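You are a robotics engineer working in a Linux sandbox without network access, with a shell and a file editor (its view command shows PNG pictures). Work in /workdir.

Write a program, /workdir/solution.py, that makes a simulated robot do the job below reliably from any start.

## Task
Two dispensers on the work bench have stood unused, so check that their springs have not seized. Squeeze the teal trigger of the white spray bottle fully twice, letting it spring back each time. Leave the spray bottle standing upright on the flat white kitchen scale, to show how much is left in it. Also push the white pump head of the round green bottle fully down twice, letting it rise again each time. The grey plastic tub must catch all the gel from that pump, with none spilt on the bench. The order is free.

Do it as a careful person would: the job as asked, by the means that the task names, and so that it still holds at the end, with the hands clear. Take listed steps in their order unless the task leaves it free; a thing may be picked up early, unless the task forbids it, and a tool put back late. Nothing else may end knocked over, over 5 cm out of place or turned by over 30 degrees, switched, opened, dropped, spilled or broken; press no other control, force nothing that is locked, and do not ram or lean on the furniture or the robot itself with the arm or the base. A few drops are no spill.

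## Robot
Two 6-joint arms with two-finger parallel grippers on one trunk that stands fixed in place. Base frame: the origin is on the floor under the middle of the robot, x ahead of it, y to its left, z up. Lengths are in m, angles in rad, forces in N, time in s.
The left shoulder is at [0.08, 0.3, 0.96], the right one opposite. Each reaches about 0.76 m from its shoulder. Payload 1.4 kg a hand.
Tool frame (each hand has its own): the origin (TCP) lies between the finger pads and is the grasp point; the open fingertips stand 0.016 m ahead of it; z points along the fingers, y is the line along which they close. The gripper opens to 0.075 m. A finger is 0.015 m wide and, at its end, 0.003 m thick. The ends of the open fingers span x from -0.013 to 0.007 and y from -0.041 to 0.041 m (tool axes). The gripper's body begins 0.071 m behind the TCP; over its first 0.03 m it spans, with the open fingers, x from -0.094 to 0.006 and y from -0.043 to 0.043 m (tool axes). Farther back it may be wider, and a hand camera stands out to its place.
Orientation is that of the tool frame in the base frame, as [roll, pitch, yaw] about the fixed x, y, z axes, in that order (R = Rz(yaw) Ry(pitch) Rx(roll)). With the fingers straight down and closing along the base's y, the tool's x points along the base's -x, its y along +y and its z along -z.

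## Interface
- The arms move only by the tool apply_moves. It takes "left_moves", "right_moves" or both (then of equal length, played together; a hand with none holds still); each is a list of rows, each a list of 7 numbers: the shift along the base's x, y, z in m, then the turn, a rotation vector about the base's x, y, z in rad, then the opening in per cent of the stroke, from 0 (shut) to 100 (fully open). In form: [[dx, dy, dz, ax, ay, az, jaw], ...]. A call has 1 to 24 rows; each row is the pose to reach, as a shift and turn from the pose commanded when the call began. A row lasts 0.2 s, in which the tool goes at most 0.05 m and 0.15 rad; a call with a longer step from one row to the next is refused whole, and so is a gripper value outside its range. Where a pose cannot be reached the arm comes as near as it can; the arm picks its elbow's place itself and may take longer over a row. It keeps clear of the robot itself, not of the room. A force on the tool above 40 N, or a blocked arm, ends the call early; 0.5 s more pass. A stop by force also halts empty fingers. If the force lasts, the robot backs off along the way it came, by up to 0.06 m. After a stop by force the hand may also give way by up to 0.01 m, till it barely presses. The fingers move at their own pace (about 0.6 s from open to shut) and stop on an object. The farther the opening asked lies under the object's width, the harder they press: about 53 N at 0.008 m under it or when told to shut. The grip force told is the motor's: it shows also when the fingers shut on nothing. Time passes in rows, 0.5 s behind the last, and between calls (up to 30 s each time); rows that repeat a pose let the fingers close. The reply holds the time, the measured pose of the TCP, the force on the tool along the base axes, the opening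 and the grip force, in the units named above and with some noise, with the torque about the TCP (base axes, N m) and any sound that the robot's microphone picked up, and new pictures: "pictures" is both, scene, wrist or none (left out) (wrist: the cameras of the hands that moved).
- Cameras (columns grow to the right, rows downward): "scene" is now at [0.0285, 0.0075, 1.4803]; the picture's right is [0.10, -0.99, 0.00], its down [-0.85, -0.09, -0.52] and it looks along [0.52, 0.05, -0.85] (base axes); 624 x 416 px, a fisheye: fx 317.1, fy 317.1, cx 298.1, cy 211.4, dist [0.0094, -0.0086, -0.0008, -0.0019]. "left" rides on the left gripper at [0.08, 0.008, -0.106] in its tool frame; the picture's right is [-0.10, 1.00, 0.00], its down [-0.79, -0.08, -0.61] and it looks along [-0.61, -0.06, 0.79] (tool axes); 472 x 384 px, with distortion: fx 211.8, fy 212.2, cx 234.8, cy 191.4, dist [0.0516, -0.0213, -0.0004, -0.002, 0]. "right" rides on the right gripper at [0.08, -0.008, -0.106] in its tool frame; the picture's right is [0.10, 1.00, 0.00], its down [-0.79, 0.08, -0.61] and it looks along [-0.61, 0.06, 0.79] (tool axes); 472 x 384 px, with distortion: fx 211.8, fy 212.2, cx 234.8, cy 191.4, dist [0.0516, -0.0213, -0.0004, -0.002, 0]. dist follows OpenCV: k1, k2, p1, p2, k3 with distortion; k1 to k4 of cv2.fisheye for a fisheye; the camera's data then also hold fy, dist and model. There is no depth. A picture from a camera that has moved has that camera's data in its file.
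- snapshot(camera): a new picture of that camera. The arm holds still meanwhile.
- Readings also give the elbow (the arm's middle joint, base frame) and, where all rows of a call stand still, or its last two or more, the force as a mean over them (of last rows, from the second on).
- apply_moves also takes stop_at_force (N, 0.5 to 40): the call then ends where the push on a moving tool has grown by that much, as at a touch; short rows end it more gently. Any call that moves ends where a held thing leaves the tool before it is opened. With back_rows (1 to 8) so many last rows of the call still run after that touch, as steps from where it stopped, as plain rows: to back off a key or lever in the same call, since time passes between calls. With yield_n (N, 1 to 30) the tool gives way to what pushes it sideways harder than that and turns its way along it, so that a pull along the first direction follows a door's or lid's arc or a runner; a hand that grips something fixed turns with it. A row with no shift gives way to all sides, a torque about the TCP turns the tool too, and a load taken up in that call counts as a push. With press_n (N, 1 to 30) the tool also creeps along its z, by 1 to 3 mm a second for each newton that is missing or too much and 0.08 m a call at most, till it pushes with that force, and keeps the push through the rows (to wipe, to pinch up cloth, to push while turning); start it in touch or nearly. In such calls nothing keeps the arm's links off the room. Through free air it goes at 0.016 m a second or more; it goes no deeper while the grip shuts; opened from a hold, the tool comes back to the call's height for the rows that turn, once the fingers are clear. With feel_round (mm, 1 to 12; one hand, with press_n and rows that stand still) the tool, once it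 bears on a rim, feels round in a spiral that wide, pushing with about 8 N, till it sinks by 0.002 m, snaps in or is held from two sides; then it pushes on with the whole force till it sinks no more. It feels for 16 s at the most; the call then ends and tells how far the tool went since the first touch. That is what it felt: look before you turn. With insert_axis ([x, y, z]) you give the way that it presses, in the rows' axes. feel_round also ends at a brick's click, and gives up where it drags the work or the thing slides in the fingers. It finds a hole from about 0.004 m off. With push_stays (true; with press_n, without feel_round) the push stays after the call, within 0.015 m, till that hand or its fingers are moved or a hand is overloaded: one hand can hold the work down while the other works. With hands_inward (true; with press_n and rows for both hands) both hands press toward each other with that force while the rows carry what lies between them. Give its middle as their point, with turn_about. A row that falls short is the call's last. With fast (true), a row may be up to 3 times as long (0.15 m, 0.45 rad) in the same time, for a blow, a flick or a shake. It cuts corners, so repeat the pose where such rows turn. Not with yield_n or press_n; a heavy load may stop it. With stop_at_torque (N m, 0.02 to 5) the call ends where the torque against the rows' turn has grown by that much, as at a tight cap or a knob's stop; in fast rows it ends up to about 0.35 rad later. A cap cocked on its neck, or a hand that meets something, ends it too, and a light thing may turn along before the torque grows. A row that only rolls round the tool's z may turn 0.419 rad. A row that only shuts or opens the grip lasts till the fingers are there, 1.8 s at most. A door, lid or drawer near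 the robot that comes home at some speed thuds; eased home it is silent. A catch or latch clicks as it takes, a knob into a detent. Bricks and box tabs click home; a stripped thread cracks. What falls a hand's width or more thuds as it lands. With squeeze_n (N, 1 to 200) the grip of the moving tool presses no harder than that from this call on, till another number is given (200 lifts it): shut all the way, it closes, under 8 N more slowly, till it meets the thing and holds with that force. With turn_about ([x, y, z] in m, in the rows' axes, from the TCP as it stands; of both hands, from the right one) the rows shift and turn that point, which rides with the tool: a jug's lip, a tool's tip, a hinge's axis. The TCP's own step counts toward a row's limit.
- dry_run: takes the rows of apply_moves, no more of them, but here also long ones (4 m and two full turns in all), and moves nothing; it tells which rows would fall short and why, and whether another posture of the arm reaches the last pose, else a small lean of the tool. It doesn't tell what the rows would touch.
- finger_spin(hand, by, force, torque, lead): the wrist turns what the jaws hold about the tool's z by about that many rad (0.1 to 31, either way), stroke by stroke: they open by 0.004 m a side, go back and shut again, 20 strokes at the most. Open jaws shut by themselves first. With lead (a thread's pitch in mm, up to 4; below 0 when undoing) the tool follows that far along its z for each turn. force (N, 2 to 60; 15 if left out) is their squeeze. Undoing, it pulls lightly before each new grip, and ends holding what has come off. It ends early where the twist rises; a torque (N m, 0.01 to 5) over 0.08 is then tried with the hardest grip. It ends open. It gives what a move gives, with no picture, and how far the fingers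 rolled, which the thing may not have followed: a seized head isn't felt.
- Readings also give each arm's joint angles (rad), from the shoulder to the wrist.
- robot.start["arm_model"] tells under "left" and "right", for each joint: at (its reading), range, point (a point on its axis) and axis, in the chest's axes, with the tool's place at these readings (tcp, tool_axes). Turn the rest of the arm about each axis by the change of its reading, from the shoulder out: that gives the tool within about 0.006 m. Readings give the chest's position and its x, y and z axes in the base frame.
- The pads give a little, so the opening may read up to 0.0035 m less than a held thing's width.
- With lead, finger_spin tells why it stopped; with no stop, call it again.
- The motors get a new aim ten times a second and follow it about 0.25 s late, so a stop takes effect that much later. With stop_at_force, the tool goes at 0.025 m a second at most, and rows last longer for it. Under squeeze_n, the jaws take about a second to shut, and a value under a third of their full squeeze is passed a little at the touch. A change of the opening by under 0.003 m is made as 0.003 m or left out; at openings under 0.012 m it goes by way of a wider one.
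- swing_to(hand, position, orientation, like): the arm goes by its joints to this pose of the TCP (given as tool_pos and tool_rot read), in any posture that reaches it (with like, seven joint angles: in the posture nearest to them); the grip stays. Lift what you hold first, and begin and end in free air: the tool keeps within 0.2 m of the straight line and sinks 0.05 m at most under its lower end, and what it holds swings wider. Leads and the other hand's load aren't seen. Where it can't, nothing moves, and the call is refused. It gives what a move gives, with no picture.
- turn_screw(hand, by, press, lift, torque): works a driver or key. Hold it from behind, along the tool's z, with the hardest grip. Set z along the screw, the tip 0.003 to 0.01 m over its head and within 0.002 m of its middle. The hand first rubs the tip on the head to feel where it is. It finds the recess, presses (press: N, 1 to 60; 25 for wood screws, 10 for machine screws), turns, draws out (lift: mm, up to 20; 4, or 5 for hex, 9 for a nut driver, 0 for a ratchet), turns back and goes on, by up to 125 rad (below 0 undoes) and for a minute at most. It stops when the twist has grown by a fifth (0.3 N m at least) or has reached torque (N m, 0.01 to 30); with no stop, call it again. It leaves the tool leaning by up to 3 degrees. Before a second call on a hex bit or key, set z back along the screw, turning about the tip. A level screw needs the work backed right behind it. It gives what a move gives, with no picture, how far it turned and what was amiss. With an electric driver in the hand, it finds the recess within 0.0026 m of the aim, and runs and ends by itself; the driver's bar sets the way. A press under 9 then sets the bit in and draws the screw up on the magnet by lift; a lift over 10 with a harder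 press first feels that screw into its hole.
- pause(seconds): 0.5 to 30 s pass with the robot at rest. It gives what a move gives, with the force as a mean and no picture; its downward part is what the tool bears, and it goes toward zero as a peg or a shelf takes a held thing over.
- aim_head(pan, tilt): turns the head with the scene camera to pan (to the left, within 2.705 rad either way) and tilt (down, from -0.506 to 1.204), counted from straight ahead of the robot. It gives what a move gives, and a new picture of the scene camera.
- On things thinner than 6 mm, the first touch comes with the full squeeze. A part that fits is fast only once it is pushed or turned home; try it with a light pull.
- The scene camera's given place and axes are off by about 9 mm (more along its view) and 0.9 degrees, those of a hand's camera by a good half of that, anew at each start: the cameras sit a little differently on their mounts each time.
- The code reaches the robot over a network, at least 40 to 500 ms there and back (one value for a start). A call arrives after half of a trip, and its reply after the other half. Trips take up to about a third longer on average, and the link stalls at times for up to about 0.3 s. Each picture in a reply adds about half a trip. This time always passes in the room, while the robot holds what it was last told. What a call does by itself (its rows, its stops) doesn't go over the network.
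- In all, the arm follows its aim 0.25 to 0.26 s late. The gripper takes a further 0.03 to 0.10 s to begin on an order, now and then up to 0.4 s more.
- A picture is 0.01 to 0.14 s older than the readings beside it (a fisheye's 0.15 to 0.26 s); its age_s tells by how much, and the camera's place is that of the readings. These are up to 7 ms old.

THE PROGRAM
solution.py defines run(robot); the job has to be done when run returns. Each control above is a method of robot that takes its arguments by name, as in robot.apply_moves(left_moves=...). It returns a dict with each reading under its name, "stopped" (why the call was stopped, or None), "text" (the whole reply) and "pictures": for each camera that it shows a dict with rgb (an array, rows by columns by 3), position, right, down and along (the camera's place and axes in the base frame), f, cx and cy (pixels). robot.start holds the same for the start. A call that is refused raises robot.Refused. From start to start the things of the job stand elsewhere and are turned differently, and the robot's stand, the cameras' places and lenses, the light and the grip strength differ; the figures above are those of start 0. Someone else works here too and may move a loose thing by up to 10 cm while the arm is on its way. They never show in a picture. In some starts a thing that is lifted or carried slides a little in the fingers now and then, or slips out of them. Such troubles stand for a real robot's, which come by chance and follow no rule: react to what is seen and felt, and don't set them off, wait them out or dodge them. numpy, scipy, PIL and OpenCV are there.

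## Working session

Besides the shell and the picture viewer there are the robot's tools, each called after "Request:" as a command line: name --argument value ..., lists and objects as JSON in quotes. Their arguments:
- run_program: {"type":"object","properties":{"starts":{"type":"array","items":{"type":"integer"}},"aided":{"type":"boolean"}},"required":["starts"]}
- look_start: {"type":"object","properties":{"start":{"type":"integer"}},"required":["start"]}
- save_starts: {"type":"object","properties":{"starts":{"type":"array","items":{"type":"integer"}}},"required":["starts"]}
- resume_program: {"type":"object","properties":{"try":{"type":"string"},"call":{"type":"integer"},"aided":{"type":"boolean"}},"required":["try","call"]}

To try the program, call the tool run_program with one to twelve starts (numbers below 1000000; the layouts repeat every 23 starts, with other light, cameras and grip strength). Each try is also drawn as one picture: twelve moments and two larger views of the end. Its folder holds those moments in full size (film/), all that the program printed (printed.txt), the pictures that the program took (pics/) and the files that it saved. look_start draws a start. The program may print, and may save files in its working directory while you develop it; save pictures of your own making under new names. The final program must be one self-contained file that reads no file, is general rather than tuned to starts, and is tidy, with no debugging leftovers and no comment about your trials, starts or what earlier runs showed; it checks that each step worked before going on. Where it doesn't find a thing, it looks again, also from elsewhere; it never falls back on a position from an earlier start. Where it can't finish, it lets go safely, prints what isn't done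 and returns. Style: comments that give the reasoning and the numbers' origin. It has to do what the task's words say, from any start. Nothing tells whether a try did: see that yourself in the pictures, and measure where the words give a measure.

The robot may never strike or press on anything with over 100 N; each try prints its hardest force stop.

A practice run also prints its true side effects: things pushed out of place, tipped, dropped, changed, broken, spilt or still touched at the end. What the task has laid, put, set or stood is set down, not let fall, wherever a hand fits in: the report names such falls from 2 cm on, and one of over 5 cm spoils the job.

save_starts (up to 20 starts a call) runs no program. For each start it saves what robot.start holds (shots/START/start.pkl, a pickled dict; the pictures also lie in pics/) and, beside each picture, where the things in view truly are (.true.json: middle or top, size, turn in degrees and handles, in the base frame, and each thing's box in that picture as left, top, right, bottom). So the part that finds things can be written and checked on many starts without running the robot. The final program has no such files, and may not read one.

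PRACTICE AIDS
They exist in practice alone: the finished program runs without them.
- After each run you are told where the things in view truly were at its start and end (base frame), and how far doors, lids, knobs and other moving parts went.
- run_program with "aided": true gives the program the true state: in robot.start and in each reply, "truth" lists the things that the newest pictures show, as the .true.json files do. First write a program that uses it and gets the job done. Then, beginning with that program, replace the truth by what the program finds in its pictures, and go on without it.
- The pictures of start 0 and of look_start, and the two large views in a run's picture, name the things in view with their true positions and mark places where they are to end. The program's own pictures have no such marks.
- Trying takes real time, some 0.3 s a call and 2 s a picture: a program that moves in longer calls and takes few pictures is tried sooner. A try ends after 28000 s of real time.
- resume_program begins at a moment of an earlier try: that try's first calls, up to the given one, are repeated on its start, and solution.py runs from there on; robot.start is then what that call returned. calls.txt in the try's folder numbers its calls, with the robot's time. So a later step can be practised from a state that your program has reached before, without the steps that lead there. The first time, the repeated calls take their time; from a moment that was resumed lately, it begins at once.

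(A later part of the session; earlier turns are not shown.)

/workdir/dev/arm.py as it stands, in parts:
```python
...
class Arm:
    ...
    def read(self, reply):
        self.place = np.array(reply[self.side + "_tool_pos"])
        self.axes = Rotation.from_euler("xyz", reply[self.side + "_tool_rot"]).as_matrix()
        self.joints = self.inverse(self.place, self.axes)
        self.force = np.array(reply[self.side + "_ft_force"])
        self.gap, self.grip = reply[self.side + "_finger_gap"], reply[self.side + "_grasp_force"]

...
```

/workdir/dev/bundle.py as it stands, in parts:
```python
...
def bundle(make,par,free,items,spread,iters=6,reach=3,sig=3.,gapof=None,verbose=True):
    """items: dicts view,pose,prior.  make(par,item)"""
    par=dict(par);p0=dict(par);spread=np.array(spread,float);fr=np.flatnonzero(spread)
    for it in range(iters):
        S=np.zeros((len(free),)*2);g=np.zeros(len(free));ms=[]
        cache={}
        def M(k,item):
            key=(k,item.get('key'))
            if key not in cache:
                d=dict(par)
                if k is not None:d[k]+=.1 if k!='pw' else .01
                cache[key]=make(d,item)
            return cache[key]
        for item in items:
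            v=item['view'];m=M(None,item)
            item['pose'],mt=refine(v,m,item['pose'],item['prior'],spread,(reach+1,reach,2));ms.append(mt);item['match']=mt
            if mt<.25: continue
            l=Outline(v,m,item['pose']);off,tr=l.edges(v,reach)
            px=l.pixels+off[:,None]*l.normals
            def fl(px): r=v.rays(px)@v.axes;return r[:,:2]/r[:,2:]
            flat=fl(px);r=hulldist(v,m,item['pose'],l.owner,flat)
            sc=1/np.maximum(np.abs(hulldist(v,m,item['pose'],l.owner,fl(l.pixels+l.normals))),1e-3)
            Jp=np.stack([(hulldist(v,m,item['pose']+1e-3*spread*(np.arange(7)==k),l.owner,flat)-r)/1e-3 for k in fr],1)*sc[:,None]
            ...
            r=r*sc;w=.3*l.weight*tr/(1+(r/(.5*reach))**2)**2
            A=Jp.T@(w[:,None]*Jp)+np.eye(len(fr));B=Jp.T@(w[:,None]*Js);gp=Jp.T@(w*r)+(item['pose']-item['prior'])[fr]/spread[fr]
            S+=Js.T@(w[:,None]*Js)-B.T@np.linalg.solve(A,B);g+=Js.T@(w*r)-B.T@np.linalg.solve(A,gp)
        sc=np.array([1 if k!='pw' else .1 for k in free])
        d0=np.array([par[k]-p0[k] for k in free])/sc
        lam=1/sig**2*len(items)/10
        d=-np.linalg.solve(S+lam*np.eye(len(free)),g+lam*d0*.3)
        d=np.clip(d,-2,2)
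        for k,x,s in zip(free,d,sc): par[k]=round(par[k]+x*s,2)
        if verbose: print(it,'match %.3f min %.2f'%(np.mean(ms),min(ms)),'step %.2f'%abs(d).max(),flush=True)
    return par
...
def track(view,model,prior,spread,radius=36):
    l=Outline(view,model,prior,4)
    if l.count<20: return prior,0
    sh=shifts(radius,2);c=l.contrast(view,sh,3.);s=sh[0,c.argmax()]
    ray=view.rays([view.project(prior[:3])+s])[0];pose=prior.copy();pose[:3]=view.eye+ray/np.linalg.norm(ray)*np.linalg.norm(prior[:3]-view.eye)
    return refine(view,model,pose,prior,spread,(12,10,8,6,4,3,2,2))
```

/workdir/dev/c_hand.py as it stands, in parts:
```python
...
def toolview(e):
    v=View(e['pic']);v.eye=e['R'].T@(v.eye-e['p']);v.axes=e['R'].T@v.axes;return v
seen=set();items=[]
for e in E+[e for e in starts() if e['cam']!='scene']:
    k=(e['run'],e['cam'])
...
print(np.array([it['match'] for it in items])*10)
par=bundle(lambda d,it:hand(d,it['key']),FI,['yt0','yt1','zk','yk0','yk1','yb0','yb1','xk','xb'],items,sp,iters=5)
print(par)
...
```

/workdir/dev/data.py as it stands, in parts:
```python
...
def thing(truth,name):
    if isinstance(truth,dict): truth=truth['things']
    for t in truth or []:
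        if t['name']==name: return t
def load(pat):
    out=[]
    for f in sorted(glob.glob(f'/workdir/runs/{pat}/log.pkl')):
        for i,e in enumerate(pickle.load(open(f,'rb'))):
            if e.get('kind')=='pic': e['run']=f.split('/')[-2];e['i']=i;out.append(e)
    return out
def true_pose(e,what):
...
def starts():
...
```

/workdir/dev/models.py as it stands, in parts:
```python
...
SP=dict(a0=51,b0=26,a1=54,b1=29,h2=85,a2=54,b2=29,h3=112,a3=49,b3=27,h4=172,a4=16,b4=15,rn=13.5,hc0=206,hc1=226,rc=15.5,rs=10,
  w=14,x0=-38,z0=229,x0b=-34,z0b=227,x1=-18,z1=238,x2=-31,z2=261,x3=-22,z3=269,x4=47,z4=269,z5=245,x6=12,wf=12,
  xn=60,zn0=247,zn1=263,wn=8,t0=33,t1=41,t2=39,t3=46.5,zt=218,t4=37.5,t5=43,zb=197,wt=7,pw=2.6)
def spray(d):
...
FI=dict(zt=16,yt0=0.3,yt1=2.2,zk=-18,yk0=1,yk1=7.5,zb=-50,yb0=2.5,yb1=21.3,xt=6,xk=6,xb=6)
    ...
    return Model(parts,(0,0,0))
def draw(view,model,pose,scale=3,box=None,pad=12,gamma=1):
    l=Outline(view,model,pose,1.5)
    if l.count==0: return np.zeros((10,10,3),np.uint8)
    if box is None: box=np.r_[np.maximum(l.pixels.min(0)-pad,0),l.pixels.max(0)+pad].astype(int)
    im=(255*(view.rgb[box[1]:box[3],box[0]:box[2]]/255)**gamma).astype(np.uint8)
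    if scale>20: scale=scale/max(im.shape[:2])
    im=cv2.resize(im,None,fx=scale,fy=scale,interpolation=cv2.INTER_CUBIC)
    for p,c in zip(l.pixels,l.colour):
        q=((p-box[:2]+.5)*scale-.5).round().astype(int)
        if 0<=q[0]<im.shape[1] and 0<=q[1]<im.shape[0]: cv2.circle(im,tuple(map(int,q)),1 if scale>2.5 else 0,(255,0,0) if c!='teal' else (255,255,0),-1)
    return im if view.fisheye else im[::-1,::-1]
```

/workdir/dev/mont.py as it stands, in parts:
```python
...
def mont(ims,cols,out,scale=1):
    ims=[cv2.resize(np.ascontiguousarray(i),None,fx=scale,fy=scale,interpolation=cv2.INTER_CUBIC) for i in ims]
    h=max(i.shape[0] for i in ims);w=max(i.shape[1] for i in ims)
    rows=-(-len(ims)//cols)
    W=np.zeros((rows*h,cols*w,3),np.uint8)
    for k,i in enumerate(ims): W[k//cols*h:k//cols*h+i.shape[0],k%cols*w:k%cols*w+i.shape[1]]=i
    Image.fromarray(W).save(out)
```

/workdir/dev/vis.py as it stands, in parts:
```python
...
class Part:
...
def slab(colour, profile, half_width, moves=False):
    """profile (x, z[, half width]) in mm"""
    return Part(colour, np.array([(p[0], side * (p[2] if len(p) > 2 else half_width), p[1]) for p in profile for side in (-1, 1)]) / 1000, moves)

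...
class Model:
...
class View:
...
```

View /workdir/tmp/m0.png

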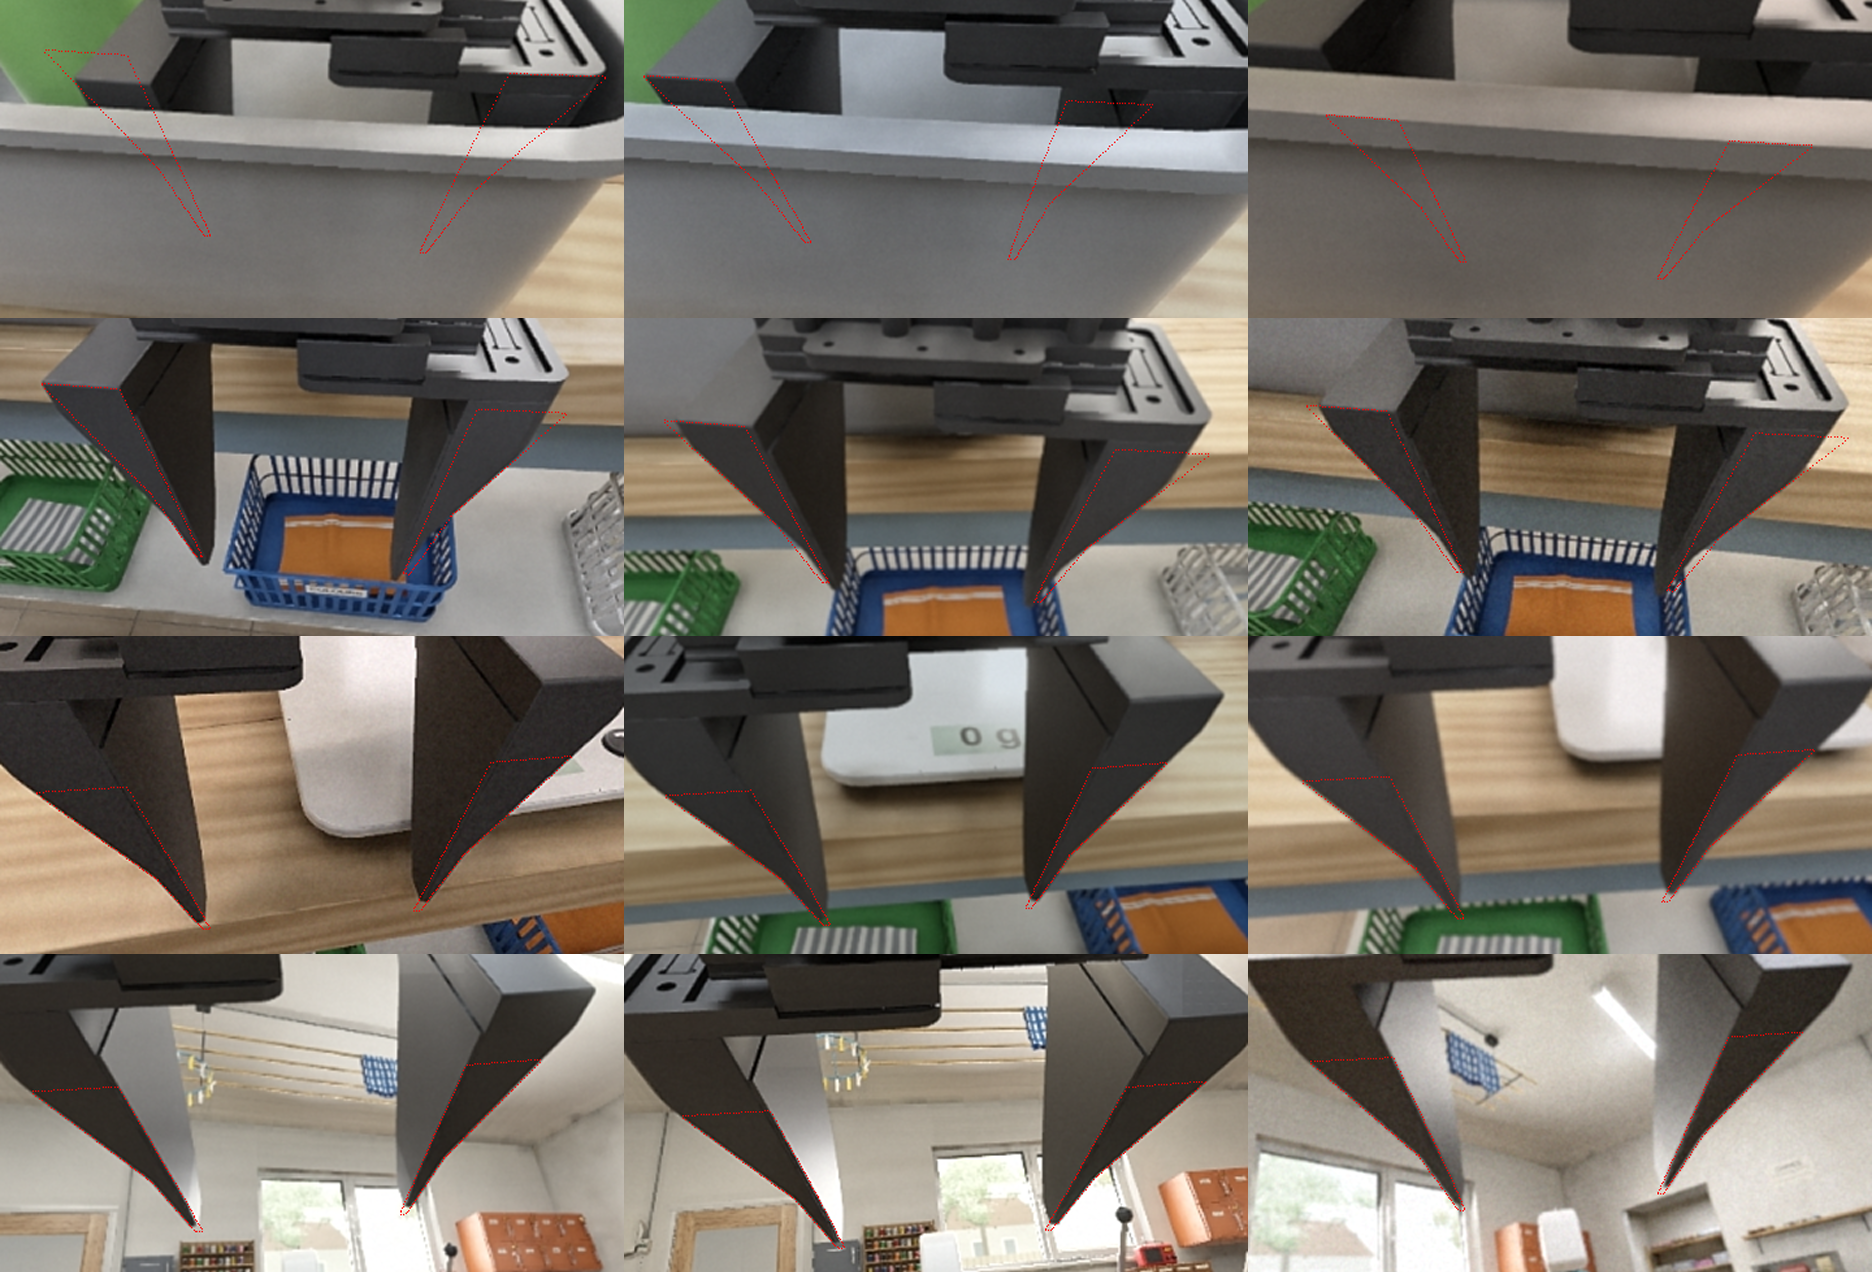

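```bash
cd /workdir/dev; python - <<'E'
s=open('models.py').read()
a=s.index('FI=dict');b=s.index('def draw')
s=s[:a]+'''FI=dict(zt=16,yt0=0,yt1=2,zk=-17.5,yk0=0,yk1=6.5,zb=-52,yb0=0,yb1=21.5,xt=4,xk=6.5,xb=6.5,ut=-2,uk=-28,ub=-58,zr=10,ur=-9)
def hand(d,gap):
    globals().update(d);g=gap*500
    tip=[(xt,yt0,zt),(xt,yt1,zt),(ut,yt0,zt),(ur,yk0,zr)]
    kink=[(xk,yk0,zk),(xk,yk1,zk),(uk,yk0,zk)]
    base=[(xb,yb0,zb),(xb,yb1,zb),(ub,yb0,zb)]
    return Model([Part("black",np.array([(x,s*(g+y),z) for x,y,z in pts])/1000) for s in(-1,1) for pts in(tip+kink,kink+base)],(0,0,0))
BODY=slab("body",[(10,-42),(10,-80),(-90,-80),(-90,-42)],90)
'''+s[b:]
open('models.py','w').write(s)
s=open('c_hand.py').read()
s=s.replace("v.axes=e['R'].T@v.axes;return v","v.axes=e['R'].T@v.axes;v.screens=[(BODY,np.eye(3),np.zeros(3))];return v")
s=s.replace("['yt0','yt1','zk','yk0','yk1','yb0','yb1','xk','xb']","['yt1','zk','yk1','yb0','yb1','xt','xk','xb','ut','uk','ub','ur']")
s=s.replace("E+[e for e in starts() if e['cam']!='scene']","E+[e for e in starts() if e['cam']!='scene' and not(e['cam']=='right' and int(e['run'])%23==2)]")
open('c_hand.py','w').write(s)
E
time python c_hand.py
```

```text
[8.9 6.  9.  7.3 7.6 6.4 8.  6.7 8.1 7.3 9.4 6.5 8.7 6.3 8.9 6.6 8.6 6.6 9.1 4.8 9.2 7.3 8.7 6.6 9.4 6.9 7.3 7.2 8.8 8.2 8.9 8.3 9.  9.1 8.2 7.8 8.3
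 8.2 8.5 8.1 8.8 7.4 8.6 8.7 7.9 8.4 8.6 8.8 8.9 7.8 7.8 8.7 8.7 8.5 8.6 9.  7.7 7.9 9.  7.6 8.8 8.7 7.  7.6 7.2 7.3 7.8 6.2 8.9 8.1 7.8 9.  8.  7.9
 8.6 8.7 7.6 4.8 9.1 6.2 8.9 8.2 8.2 7.5 8.4 7.7 8.4 8.4 8.5]
0 match 0.803 min 0.48 step 2.00
1 match 0.857 min 0.43 step 1.13
2 match 0.879 min 0.46 step 0.66
3 match 0.889 min 0.49 step 0.60
4 match 0.897 min 0.46 step 0.38
{'zt': 16, 'yt0': 0, 'yt1': np.float64(2.01), 'zk': np.float64(-13.09), 'yk0': 0, 'yk1': np.float64(6.57), 'zb': -52, 'yb0': np.float64(0.03), 'yb1': np.float64(23.03), 'xt': np.float64(7.32), 'xk': np.float64(8.29), 'xb': np.float64(8.07), 'ut': np.float64(-2.38), 'uk': np.float64(-27.07), 'ub': np.float64(-58.0), 'zr': 10, 'ur': np.float64(-9.85)}
[ 0.2  0.  -2.  -0.4  0.8  0.1  0. ] [4.7 3.7 4.1 1.  1.9 0.6 0. ]
[ 9.8  7.1  9.8  7.9  8.   6.9  9.8  7.   9.7  7.9 10.   7.3  9.3  7.2 10.   7.2  9.9  7.5  9.4  4.6  9.8  8.   9.5  7.  10.   6.9  9.5  9.   9.5
  9.   9.6  9.1  9.5  9.5  9.   9.   8.9  9.4  9.3  9.2  9.2  8.2  8.7  9.5  8.8  9.8  9.7  9.4  9.5  9.5  9.2  9.3  9.3  9.3  9.   9.6  8.4  9.4
  9.3  9.   9.6  9.3  8.4  9.5  8.8  9.1  9.3  9.3  9.3  9.2  8.8  9.7  9.3  8.8  9.3  9.4  9.2  8.   9.6  8.8  9.6  9.3  9.1  9.6  9.3  9.2  9.5
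  9.2  9.2]
009_start1 right [ -3.1 -10.2  -1.8  -0.1  -0.2  -0.1   0. ] 0.9780120766162872
009_start1 left [-0.7  7.5 -1.5  0.  -0.8  1.   0. ] 0.7912128033382552
013_start1 right [-2.6 -7.6 -1.6 -0.1  0.2 -0.1  0. ] 0.9695026993751525
013_start1 left [-0.6  7.6 -1.2  0.1 -1.   0.9  0. ] 0.791966538911774
013_start10 right [-1.9  4.1 -1.6  0.1 -0.   0.3  0. ] 1.0
013_start10 left [ 2.9  1.9 -1.3 -0.6  1.   0.5  0. ] 0.7296201819390581
013_start4 right [-3.2 -3.5 -1.6  0.1 -0.5  0.1  0. ] 1.0
013_start4 left [ 0.3 -0.1  1.4 -1.3  2.3  0.1  0. ] 0.7192680106768123
1 left [ 0.3  7.6 -2.1  0.8 -2.3  1.   0. ] 0.9537277627558935
1 right [ 0.4 -6.4 -5.6 -0.3  1.3  0.1  0. ] 0.9043221897354313
4 left [ 2.5  1.   0.6 -2.2  4.  -0.2  0. ] 0.947307775760519
4 right [-0.6 -3.4 -2.9  2.3 -4.5 -0.1  0. ] 0.9012364733566358
10 left [ 6.1  2.  -3.7 -2.6  4.6  0.6  0. ] 0.975
10 right [ 2.1  3.5 -4.1  0.3 -1.2  0.6  0. ] 0.9665049720894207
real	0m10.877s
user	0m10.445s
sys	0m0.640s
```

View /workdir/tmp/m0.png

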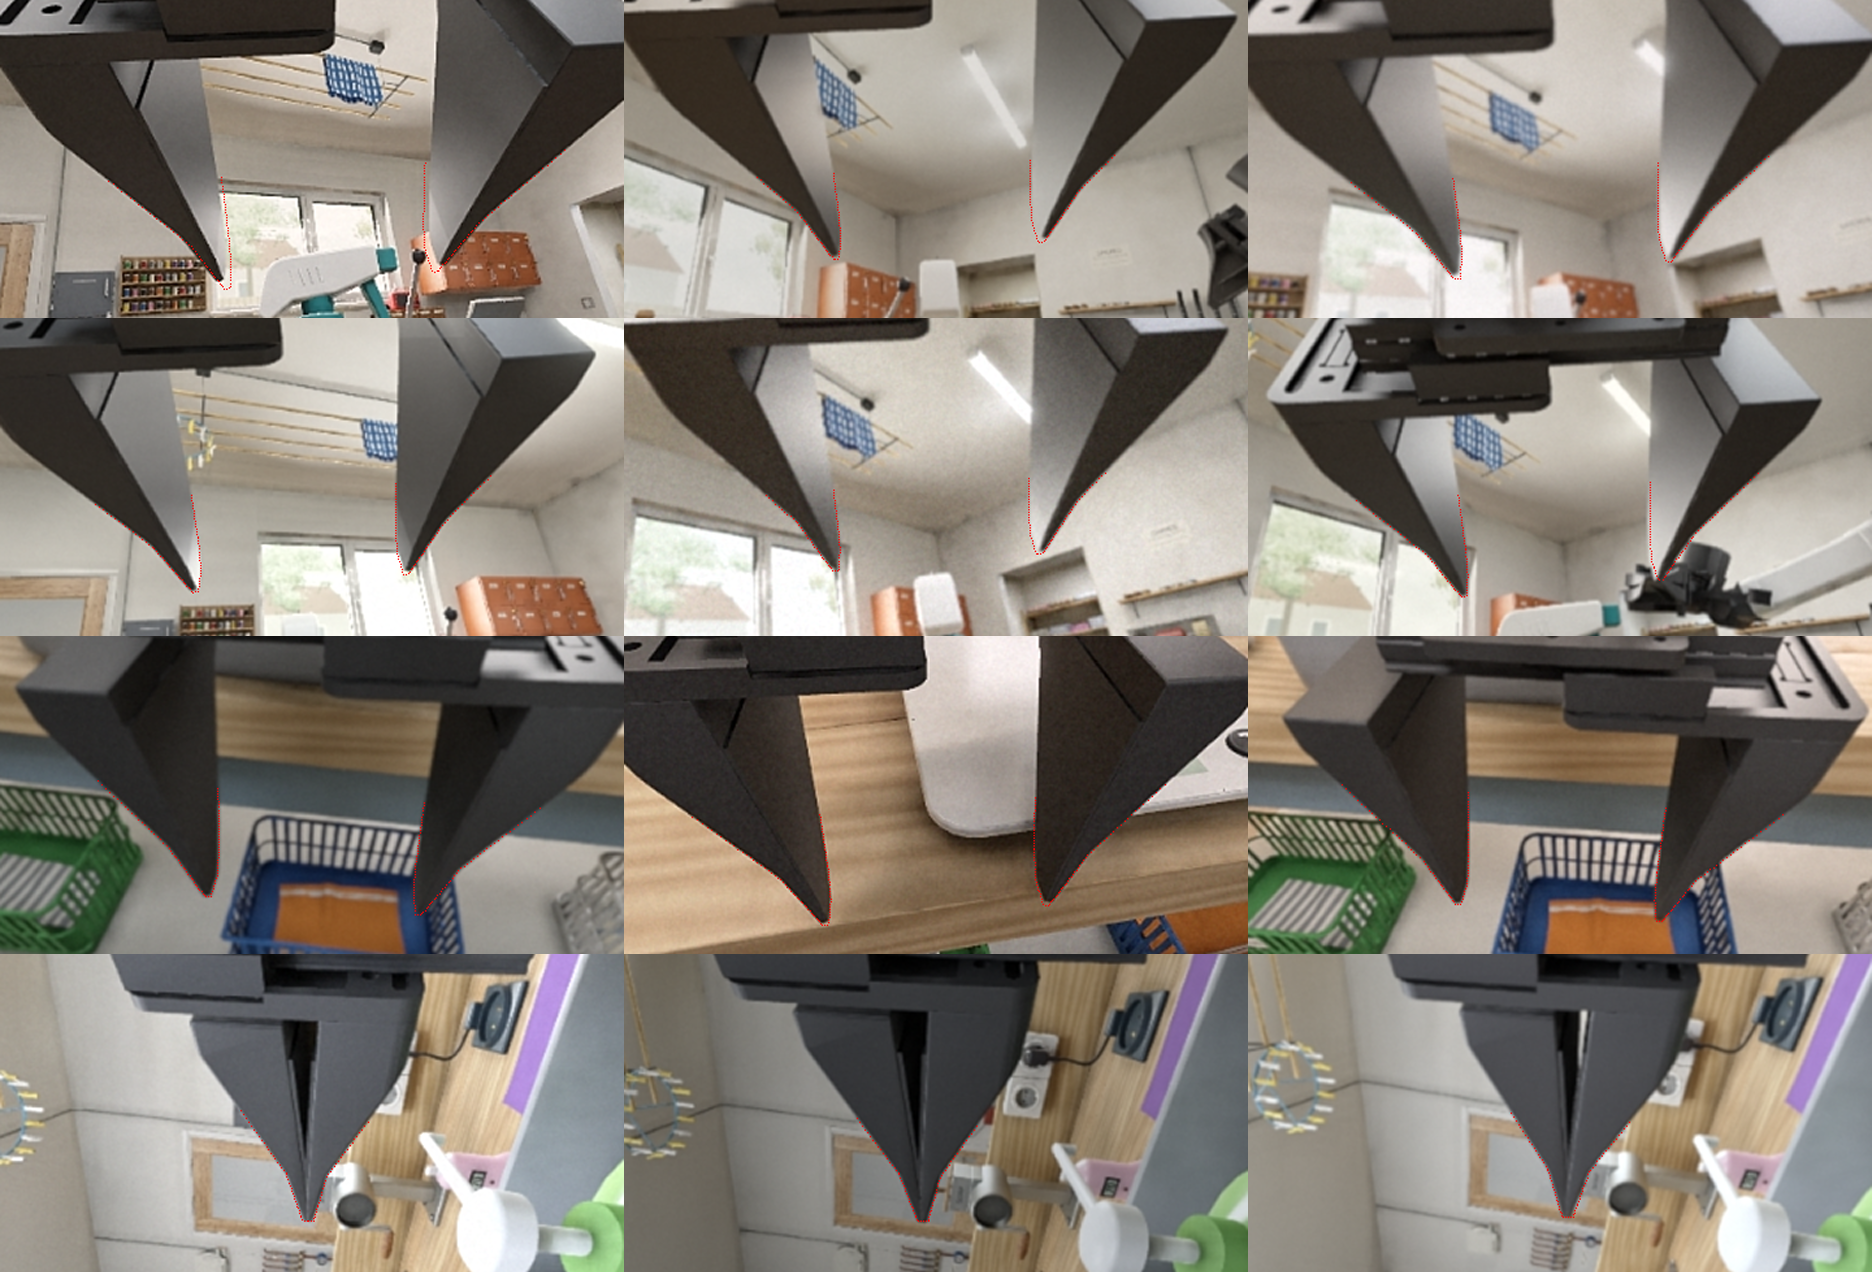

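```bash
cd /workdir/dev; python - <<'E'
s=open('models.py').read()
a=s.index('FI=dict');b=s.index('def hand')
s=s[:a]+'''FI=dict(zt=15.5,yt0=0.5,yt1=2.5,zk=-13,yk0=0.5,yk1=7,zb=-52,yb0=0.5,yb1=23.5,xt=6.5,xk=7,xb=7,ut=-3,uk=-28,ub=-58,zr=10,ur=-10.5)
'''+s[b:]
open('models.py','w').write(s)
s=open('c_hand.py').read()
s=s.replace("['yt1','zk','yk1','yb0','yb1','xt','xk','xb','ut','uk','ub','ur']","['yt1','zk','yk1','yb1','xt','ut','uk','ur']")
s=s.replace("E+[e for e in starts()","[e for e in starts()").replace('iters=5','iters=8')
open('c_hand.py','w').write(s)
E
time python c_hand.py
python - <<'E'
import sys;sys.path.insert(0,'/workdir/dev')
from data import *
np.set_printoptions(precision=3,suppress=True,linewidth=150)
for e in starts():
    if e['cam']=='right' and int(e['run'])<13:
        s=pickle.load(open(f"/workdir/shots/{e['run']}/start.pkl",'rb'))
        import json
        T=json.load(open(f"/workdir/shots/{e['run']}/pics/000_scene.true.json"))
        t=thing(T,'drip tub');print(e['run'],s['left_tool_pos'],s['right_tool_pos'],t['centre'],t['yaw'])
E
```

```text
[9.4 8.9 9.6 9.1 9.7 9.1 9.2 9.6 9.2 9.4 8.7 9.2 9.3 9.  9.1 8.4 8.9 9.4 8.8 9.7 9.7 9.7 9.3 9.2 8.9 9.2 9.4 9.1 8.9 9.6 8.6 9.4 9.3 9.  9.7 9.2 8.7
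 9.5 8.6 9.  9.4 8.  9.3 9.2 8.2 9.6 9.3 9.1 9.4 9.5 9.  6.2 9.6 7.8 9.6 9.2 9.1 8.6 9.2 9.3 9.3 9.2 9.2]
0 match 0.915 min 0.70 step 0.76
1 match 0.939 min 0.82 step 0.27
2 match 0.942 min 0.78 step 0.16
3 match 0.943 min 0.77 step 0.09
4 match 0.944 min 0.76 step 0.06
5 match 0.944 min 0.76 step 0.02
6 match 0.944 min 0.76 step 0.00
7 match 0.944 min 0.76 step 0.00
{'zt': 15.5, 'yt0': 0.5, 'yt1': np.float64(3.37), 'zk': np.float64(-11.9), 'yk0': 0.5, 'yk1': np.float64(7.52), 'zb': -52, 'yb0': 0.5, 'yb1': np.float64(24.16), 'xt': np.float64(6.25), 'xk': 7, 'xb': 7, 'ut': np.float64(-3.94), 'uk': np.float64(-26.74), 'ub': -58, 'zr': 10, 'ur': np.float64(-10.33)}
[ 0.2  0.  -0.3 -0.5  1.1 -0.   0. ] [4.9 3.6 4.7 1.2 2.1 0.6 0. ]
[ 9.5  9.   9.7  9.2 10.   9.3  9.7  9.6  9.   9.7  8.9  9.6  9.6  9.4  9.2  9.   9.1  9.6  8.9 10.   9.9  9.7  9.5  9.6  9.5  9.4  9.4  9.7  9.1
 10.   9.1  9.5  9.5  9.4  9.8  9.6  9.3  9.7  9.   9.3  9.6  8.9  9.5  9.3  9.7  9.9  9.6  9.4  9.6  9.6  9.4  7.6  9.7  8.7  9.9  9.6  9.4  9.8
  9.2  9.7  9.6  9.5  9.6]
1 left [-0.3  7.6 -0.5  1.3 -2.6  1.   0. ] 0.9695971509785328
1 right [-0.2 -6.4 -4.2 -0.4  1.4 -0.   0. ] 0.917423802732241
4 left [ 1.9  0.9  2.4 -1.8  3.5 -0.3  0. ] 0.9556146220559567
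4 right [-1.2 -3.3 -1.5  2.7 -4.3 -0.1  0. ] 0.904923100494644
10 left [ 5.6  1.9 -2.2 -2.9  4.5  0.5  0. ] 1.0
10 right [ 1.5  3.8 -2.5 -0.  -0.3  0.6  0. ] 0.9850705591616807
0 [0.3971, 0.3032, 0.8848] [0.3067, -0.2979, 0.8843] [0.57, -0.2, 0.91] 90.0
1 [0.398, 0.3001, 0.8849] [0.3068, -0.3008, 0.8848] [0.62, -0.2, 0.91] 90.0
2 [0.3072, 0.3, 0.8903] [0.4032, -0.2989, 0.8892] [0.52, -0.2, 0.91] 90.0
3 [0.3964, 0.3005, 0.8855] [0.3063, -0.3002, 0.8848] [0.57, -0.2, 0.91] 90.0
4 [0.3985, 0.2971, 0.8851] [0.3056, -0.2979, 0.8845] [0.62, -0.25, 0.91] 90.0
5 [0.4005, 0.3006, 0.8861] [0.3054, -0.3022, 0.8843] [0.57, -0.25, 0.91] 90.0
6 [0.3978, 0.2997, 0.885] [0.3066, -0.3008, 0.8844] [0.57, -0.2, 0.91] 90.0
7 [0.3976, 0.302, 0.885] [0.3049, -0.2991, 0.8842] [0.57, -0.15, 0.91] 90.0
8 [0.3975, 0.2988, 0.8854] [0.306, -0.3002, 0.8846] [0.57, -0.2, 0.91] 90.0
9 [0.3964, 0.3014, 0.8852] [0.3065, -0.2983, 0.8845] [0.62, -0.25, 0.91] 90.0
10 [0.3062, 0.2978, 1.033] [0.2381, -0.4612, 1.0342] [0.52, -0.25, 0.91] 90.0
11 [0.3974, 0.3002, 0.885] [0.3028, -0.3004, 0.8843] [0.62, -0.2, 0.91] 90.0
12 [0.3942, 0.2996, 0.8917] [0.3067, -0.2995, 0.8851] [0.57, -0.2, 0.91] 90.0
real	0m10.295s
user	0m10.092s
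sys	0m0.412s
```

```bash
cd /workdir/dev; python - <<'E'
s=open('models.py').read()
a=s.index('FI=dict');b=s.index('def hand')
s=s[:a]+'''FI=dict(zt=15.5,yt0=0.5,yt1=3.4,zk=-12,yk0=0.5,yk1=7.5,zb=-52,yb0=0.5,yb1=24.2,xt=6.3,xk=7,xb=7,ut=-4,uk=-26.8,ub=-58,zr=10,ur=-10.3)
'''+s[b:]
open('models.py','w').write(s)
E
cat > views.py <<'E'
from bundle import *;from data import *;from mont import *
np.set_printoptions(precision=1,suppress=True,linewidth=170)
_S={(e['run'],e['cam']):e for e in starts()};_M={}
def mount(e):
    n=e['run'].split('start')[-1];k=(n,e['cam'])
    if k not in _M:
        s=_S[k] if not(e['cam']=='right' and int(n)%23==2) else e
        v=View(s['pic']);v.eye=s['R'].T@(v.eye-s['p']);v.axes=s['R'].T@v.axes;v.screens=[(BODY,np.eye(3),np.zeros(3))]
        _M[k]=track(v,hand(FI,s['gap']),np.zeros(7),[.005,.005,.005,0,0,0,0],30)[0][:3]
    return _M[k]
def view_of(e):
    v=View(e['pic'])
    if e['cam']!='scene':
        v.eye=v.eye-e['R']@mount(e)
        v.screens=[(p,e['R'],e['p']) for p in hand(FI,e['gap']+0.0).parts+[BODY]]
    return v
E
cat > c_spray.py <<'E'
from views import *
E=[e for e in load('009*')+load('013*') if e['cam']=='left' and e['tag'] in('spray','spray in','squeeze') and true_pose(e,'spray') is not None]
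items=[dict(view=view_of(e),prior=true_pose(e,'spray'),e=e) for e in E]
sp=[.012,.012,.012,.08,.08,.08,.02]
m=spray(SP)
for it in items: it['pose'],it['match']=track(it['view'],m,it['prior'],sp,40)
print(len(items),np.array([it['match'] for it in items])*10)
pickle.dump([(it['e']['run'],it['e']['i'],it['pose']) for it in items],open('../tmp/spray0.pkl','wb'))
mont([draw(it['view'],m,it['pose'],460) for it in items[::len(items)//12][:12]],6,'../tmp/m0.png',1)
E
time python c_spray.py
```

```text
79 [6.1 5.9 5.7 5.2 5.5 4.6 4.6 4.5 4.7 4.4 4.4 4.2 4.3 4.8 4.8 4.4 6.2 5.9 5.2 4.  6.  5.6 4.9 4.1 5.5 5.2 3.6 4.5 5.5 5.1 3.7 6.5 5.7 4.7 5.1 4.3 4.8 5.  5.3 4.6 5.5 5.
 6.4 6.  6.  5.7 4.7 4.6 7.1 6.6 5.2 5.4 3.6 3.1 3.8 2.4 4.6 3.5 3.6 6.3 4.8 5.  5.  3.6 4.5 4.6 3.9 4.  5.4 4.1 5.5 5.2 4.1 5.2 5.7 4.6 6.  5.2 4.8]
real	0m7.770s
user	0m9.005s
sys	0m0.643s
```

View /workdir/tmp/m0.png

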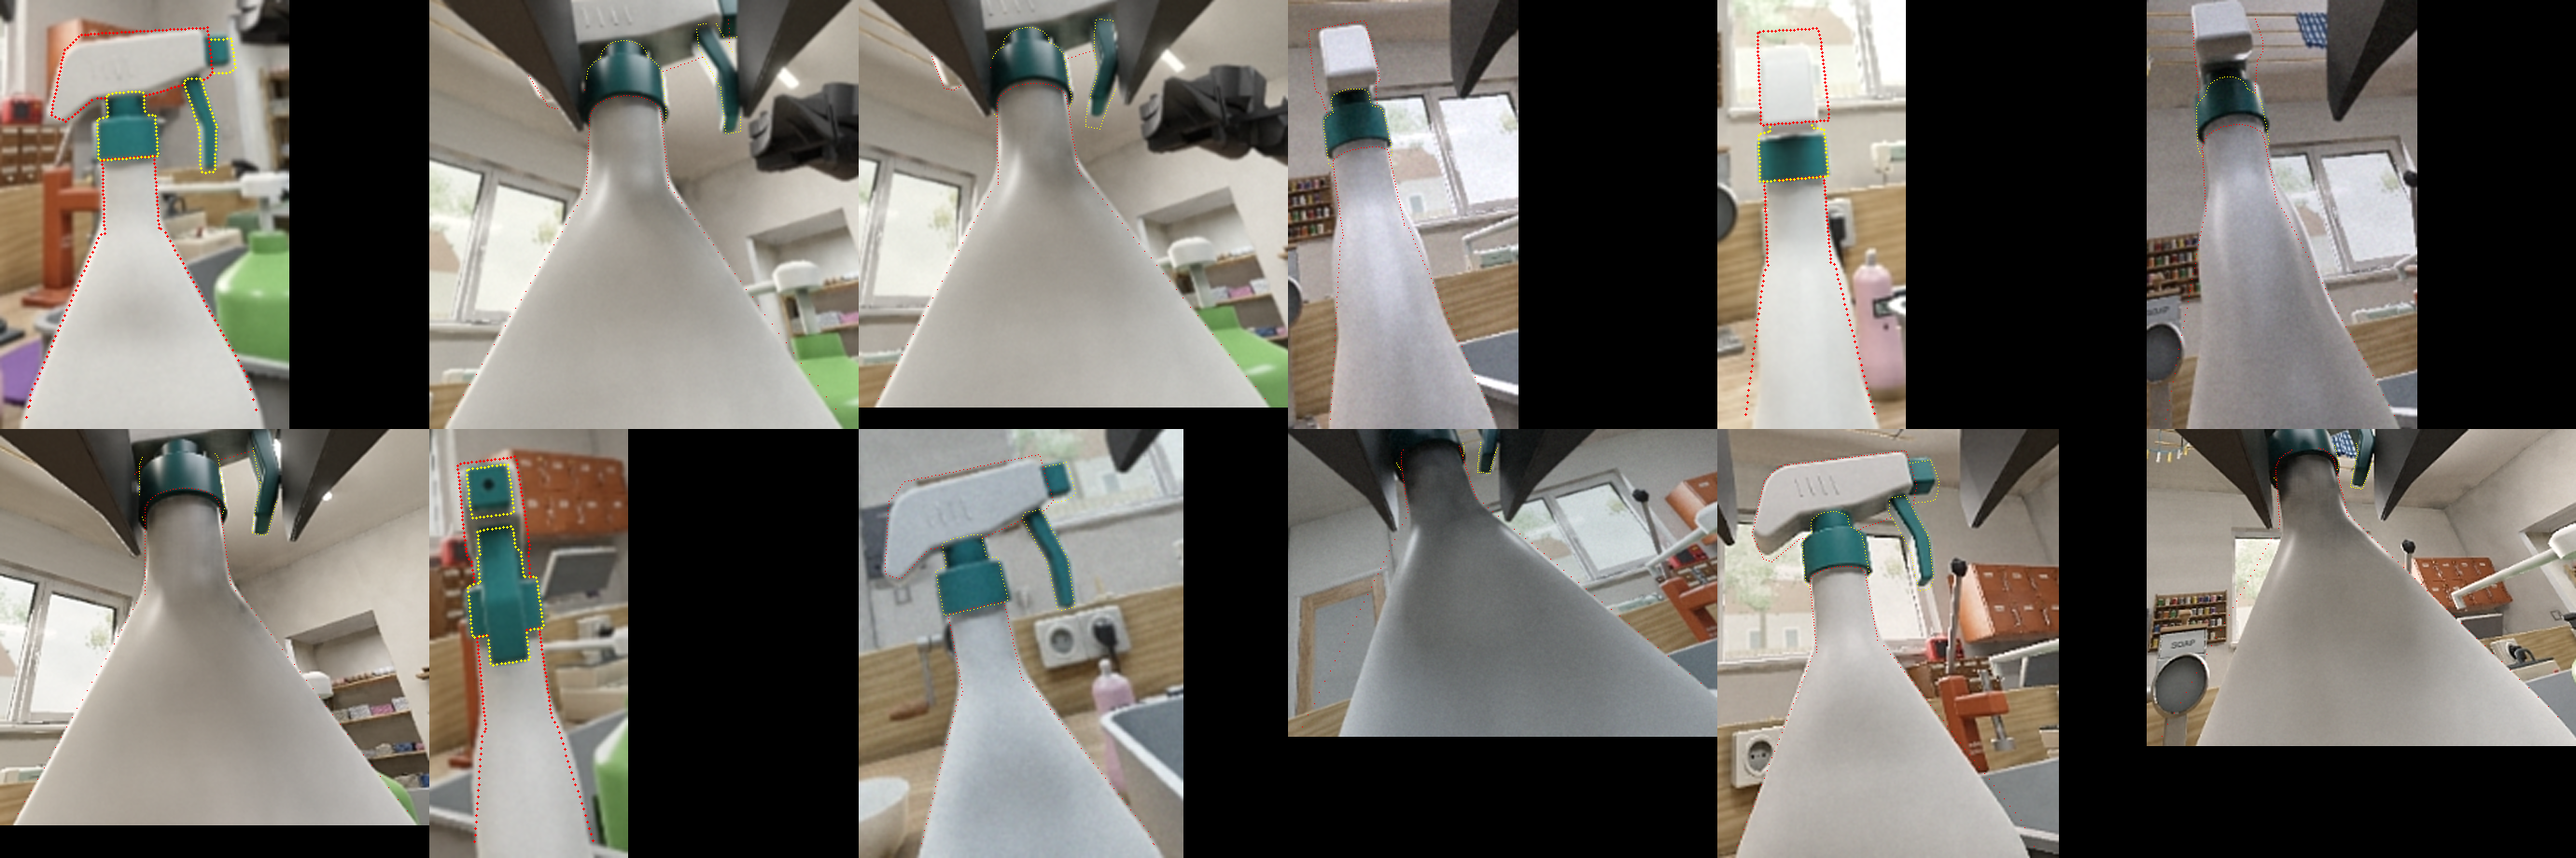

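```bash
cd /workdir/dev; python - <<'E'
s=open('bundle.py').read()
s=s.replace("v=item['view'];m=M(None,item)","v=item['view'];m=M(None,item);spread=np.array(item.get('spread',spread0),float);fr=np.flatnonzero(spread)")
s=s.replace("spread=np.array(spread,float);fr=np.flatnonzero(spread)\n    for it","spread0=spread\n    for it")
s=s.replace("par[k]=round(par[k]+x*s,2)","par[k]=round(float(par[k]+x*s),2)")
open('bundle.py','w').write(s)
E
cat > c_spray.py <<'E'
from views import *
E=[e for e in load('009*')+load('013*') if e['cam']=='left' and e['tag'] in('spray','spray in','squeeze') and true_pose(e,'spray') is not None]
sp=[.008,.008,.008,.06,.06,.06,.02]
items=[dict(view=view_of(e),prior=true_pose(e,'spray'),e=e,spread=sp) for e in E]
E=[e for e in load('009*')+load('013*') if e['cam']=='scene' and true_pose(e,'spray') is not None and e['tag']=='park']
E+=[e for e in starts() if e['cam']=='scene' and true_pose(e,'spray') is not None]
items+=[dict(view=view_of(e),prior=true_pose(e,'spray'),e=e,spread=[.009,.009,.009,.016,.016,.016,0]) for e in E]
m=spray(SP)
for it in items: it['pose'],it['match']=track(it['view'],m,it['prior'],it['spread'],40 if it['e']['cam']!='scene' else 16)
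free=[k for k in SP if k not in('z3','rc')]
par=bundle(lambda d,it:spray(d),SP,free,items,sp,iters=8,sig=4)
print(par)
pickle.dump((par,[(it['pose'],it['match']) for it in items]),open('../tmp/spray0.pkl','wb'))
for cam in('left','scene'):
    D=np.array([it['pose']-it['prior'] for it in items if it['e']['cam']==cam])*1000;print(cam,len(D),D.mean(0),D.std(0))
    D=[(it['pose']-it['prior'])[:3]@it['view'].axes for it in items if it['e']['cam']==cam];print(np.mean(D,0)*1000,np.std(D,0)*1000)
print(np.array([it['match'] for it in items])*10)
m=spray(par)
mont([draw(it['view'],m,it['pose'],460) for it in items[::len(items)//15][:15]],5,'../tmp/m0.png',.85)
E
time python c_spray.py
```

```text
0 match 0.566 min 0.17 step 2.00
1 match 0.672 min 0.20 step 1.17
2 match 0.699 min 0.23 step 0.96
3 match 0.714 min 0.26 step 0.80
4 match 0.724 min 0.24 step 0.70
5 match 0.732 min 0.22 step 0.55
6 match 0.738 min 0.20 step 0.52
7 match 0.738 min 0.23 step 0.53
{'a0': 48.53, 'b0': 25.7, 'a1': 53.52, 'b1': 27.69, 'h2': 85.57, 'a2': 53.96, 'b2': 28.14, 'h3': 108.04, 'a3': 52.15, 'b3': 26.82, 'h4': 177.42, 'a4': 15.71, 'b4': 17.18, 'rn': 13.87, 'hc0': 208.71, 'hc1': 227.52, 'rc': 15.5, 'rs': 10.06, 'w': 11.53, 'x0': -39.41, 'z0': 230.86, 'x0b': -33.51, 'z0b': 227.17, 'x1': -16.45, 'z1': 239.22, 'x2': -30.98, 'z2': 261.01, 'x3': -19.44, 'z3': 269, 'x4': 43.64, 'z4': 269.5, 'z5': 249.98, 'x6': 9.82, 'wf': 11.23, 'xn': 56.93, 'zn0': 252.82, 'zn1': 266.48, 'wn': 7.31, 't0': 33.56, 't1': 39.91, 't2': 40.5, 't3': 45.83, 'zt': 220.26, 't4': 38.88, 't5': 43.09, 'zb': 202.27, 'wt': 6.24, 'pw': 2.68}
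left 79 [ -1.5   0.7   2.4 -11.1 -19.6   1.2   0.1] [ 7.4  2.4  8.6 22.1 39.3 28.1  4.9]
[ 1.7  3.  -0.4] [ 3.8 10.4  2.9]
scene 59 [ 1.2  5.8  1.2  1.1  1.7 -2.1  0. ] [7.3 7.2 6.3 2.2 6.5 4.9 0. ]
[-6.  -2.1  0.5] [7.  8.5 4.7]
[8.7 7.9 7.9 6.9 7.3 6.4 6.  6.7 6.1 6.6 6.8 6.2 6.6 6.4 6.1 5.8 7.1 7.8 6.3 4.2 7.2 6.9 5.7 5.6 6.2 7.2 6.4 4.5 6.3 6.4 3.9 8.4 7.7 7.1 7.1 5.1 6.  6.  6.3 5.3 5.9 5.4
 8.3 7.7 5.5 7.  5.2 5.5 8.3 7.6 7.5 8.  2.3 4.7 4.2 3.8 3.9 4.4 3.5 7.9 7.1 6.2 6.  5.4 5.4 4.6 4.8 3.6 6.1 4.2 7.2 6.7 4.9 7.3 6.2 5.9 6.6 6.4 5.6 9.8 9.8 8.3 8.1 9.1
 9.2 8.7 8.7 7.9 7.9 9.1 9.  9.1 9.1 9.4 9.4 9.6 9.6 9.5 9.5 7.9 7.8 9.2 9.4 9.1 8.8 9.5 7.2 9.2 8.7 9.5 9.5 9.5 7.9 9.3 9.3 9.9 8.9 9.2 8.6 8.4 9.  8.7 9.6 9.6 9.8 8.3
 9.8 9.4 9.8 9.  9.1 9.8 8.3 7.6 8.7 9.7 9.  9.6]
real	0m57.887s
user	1m20.049s
sys	0m1.407s
```

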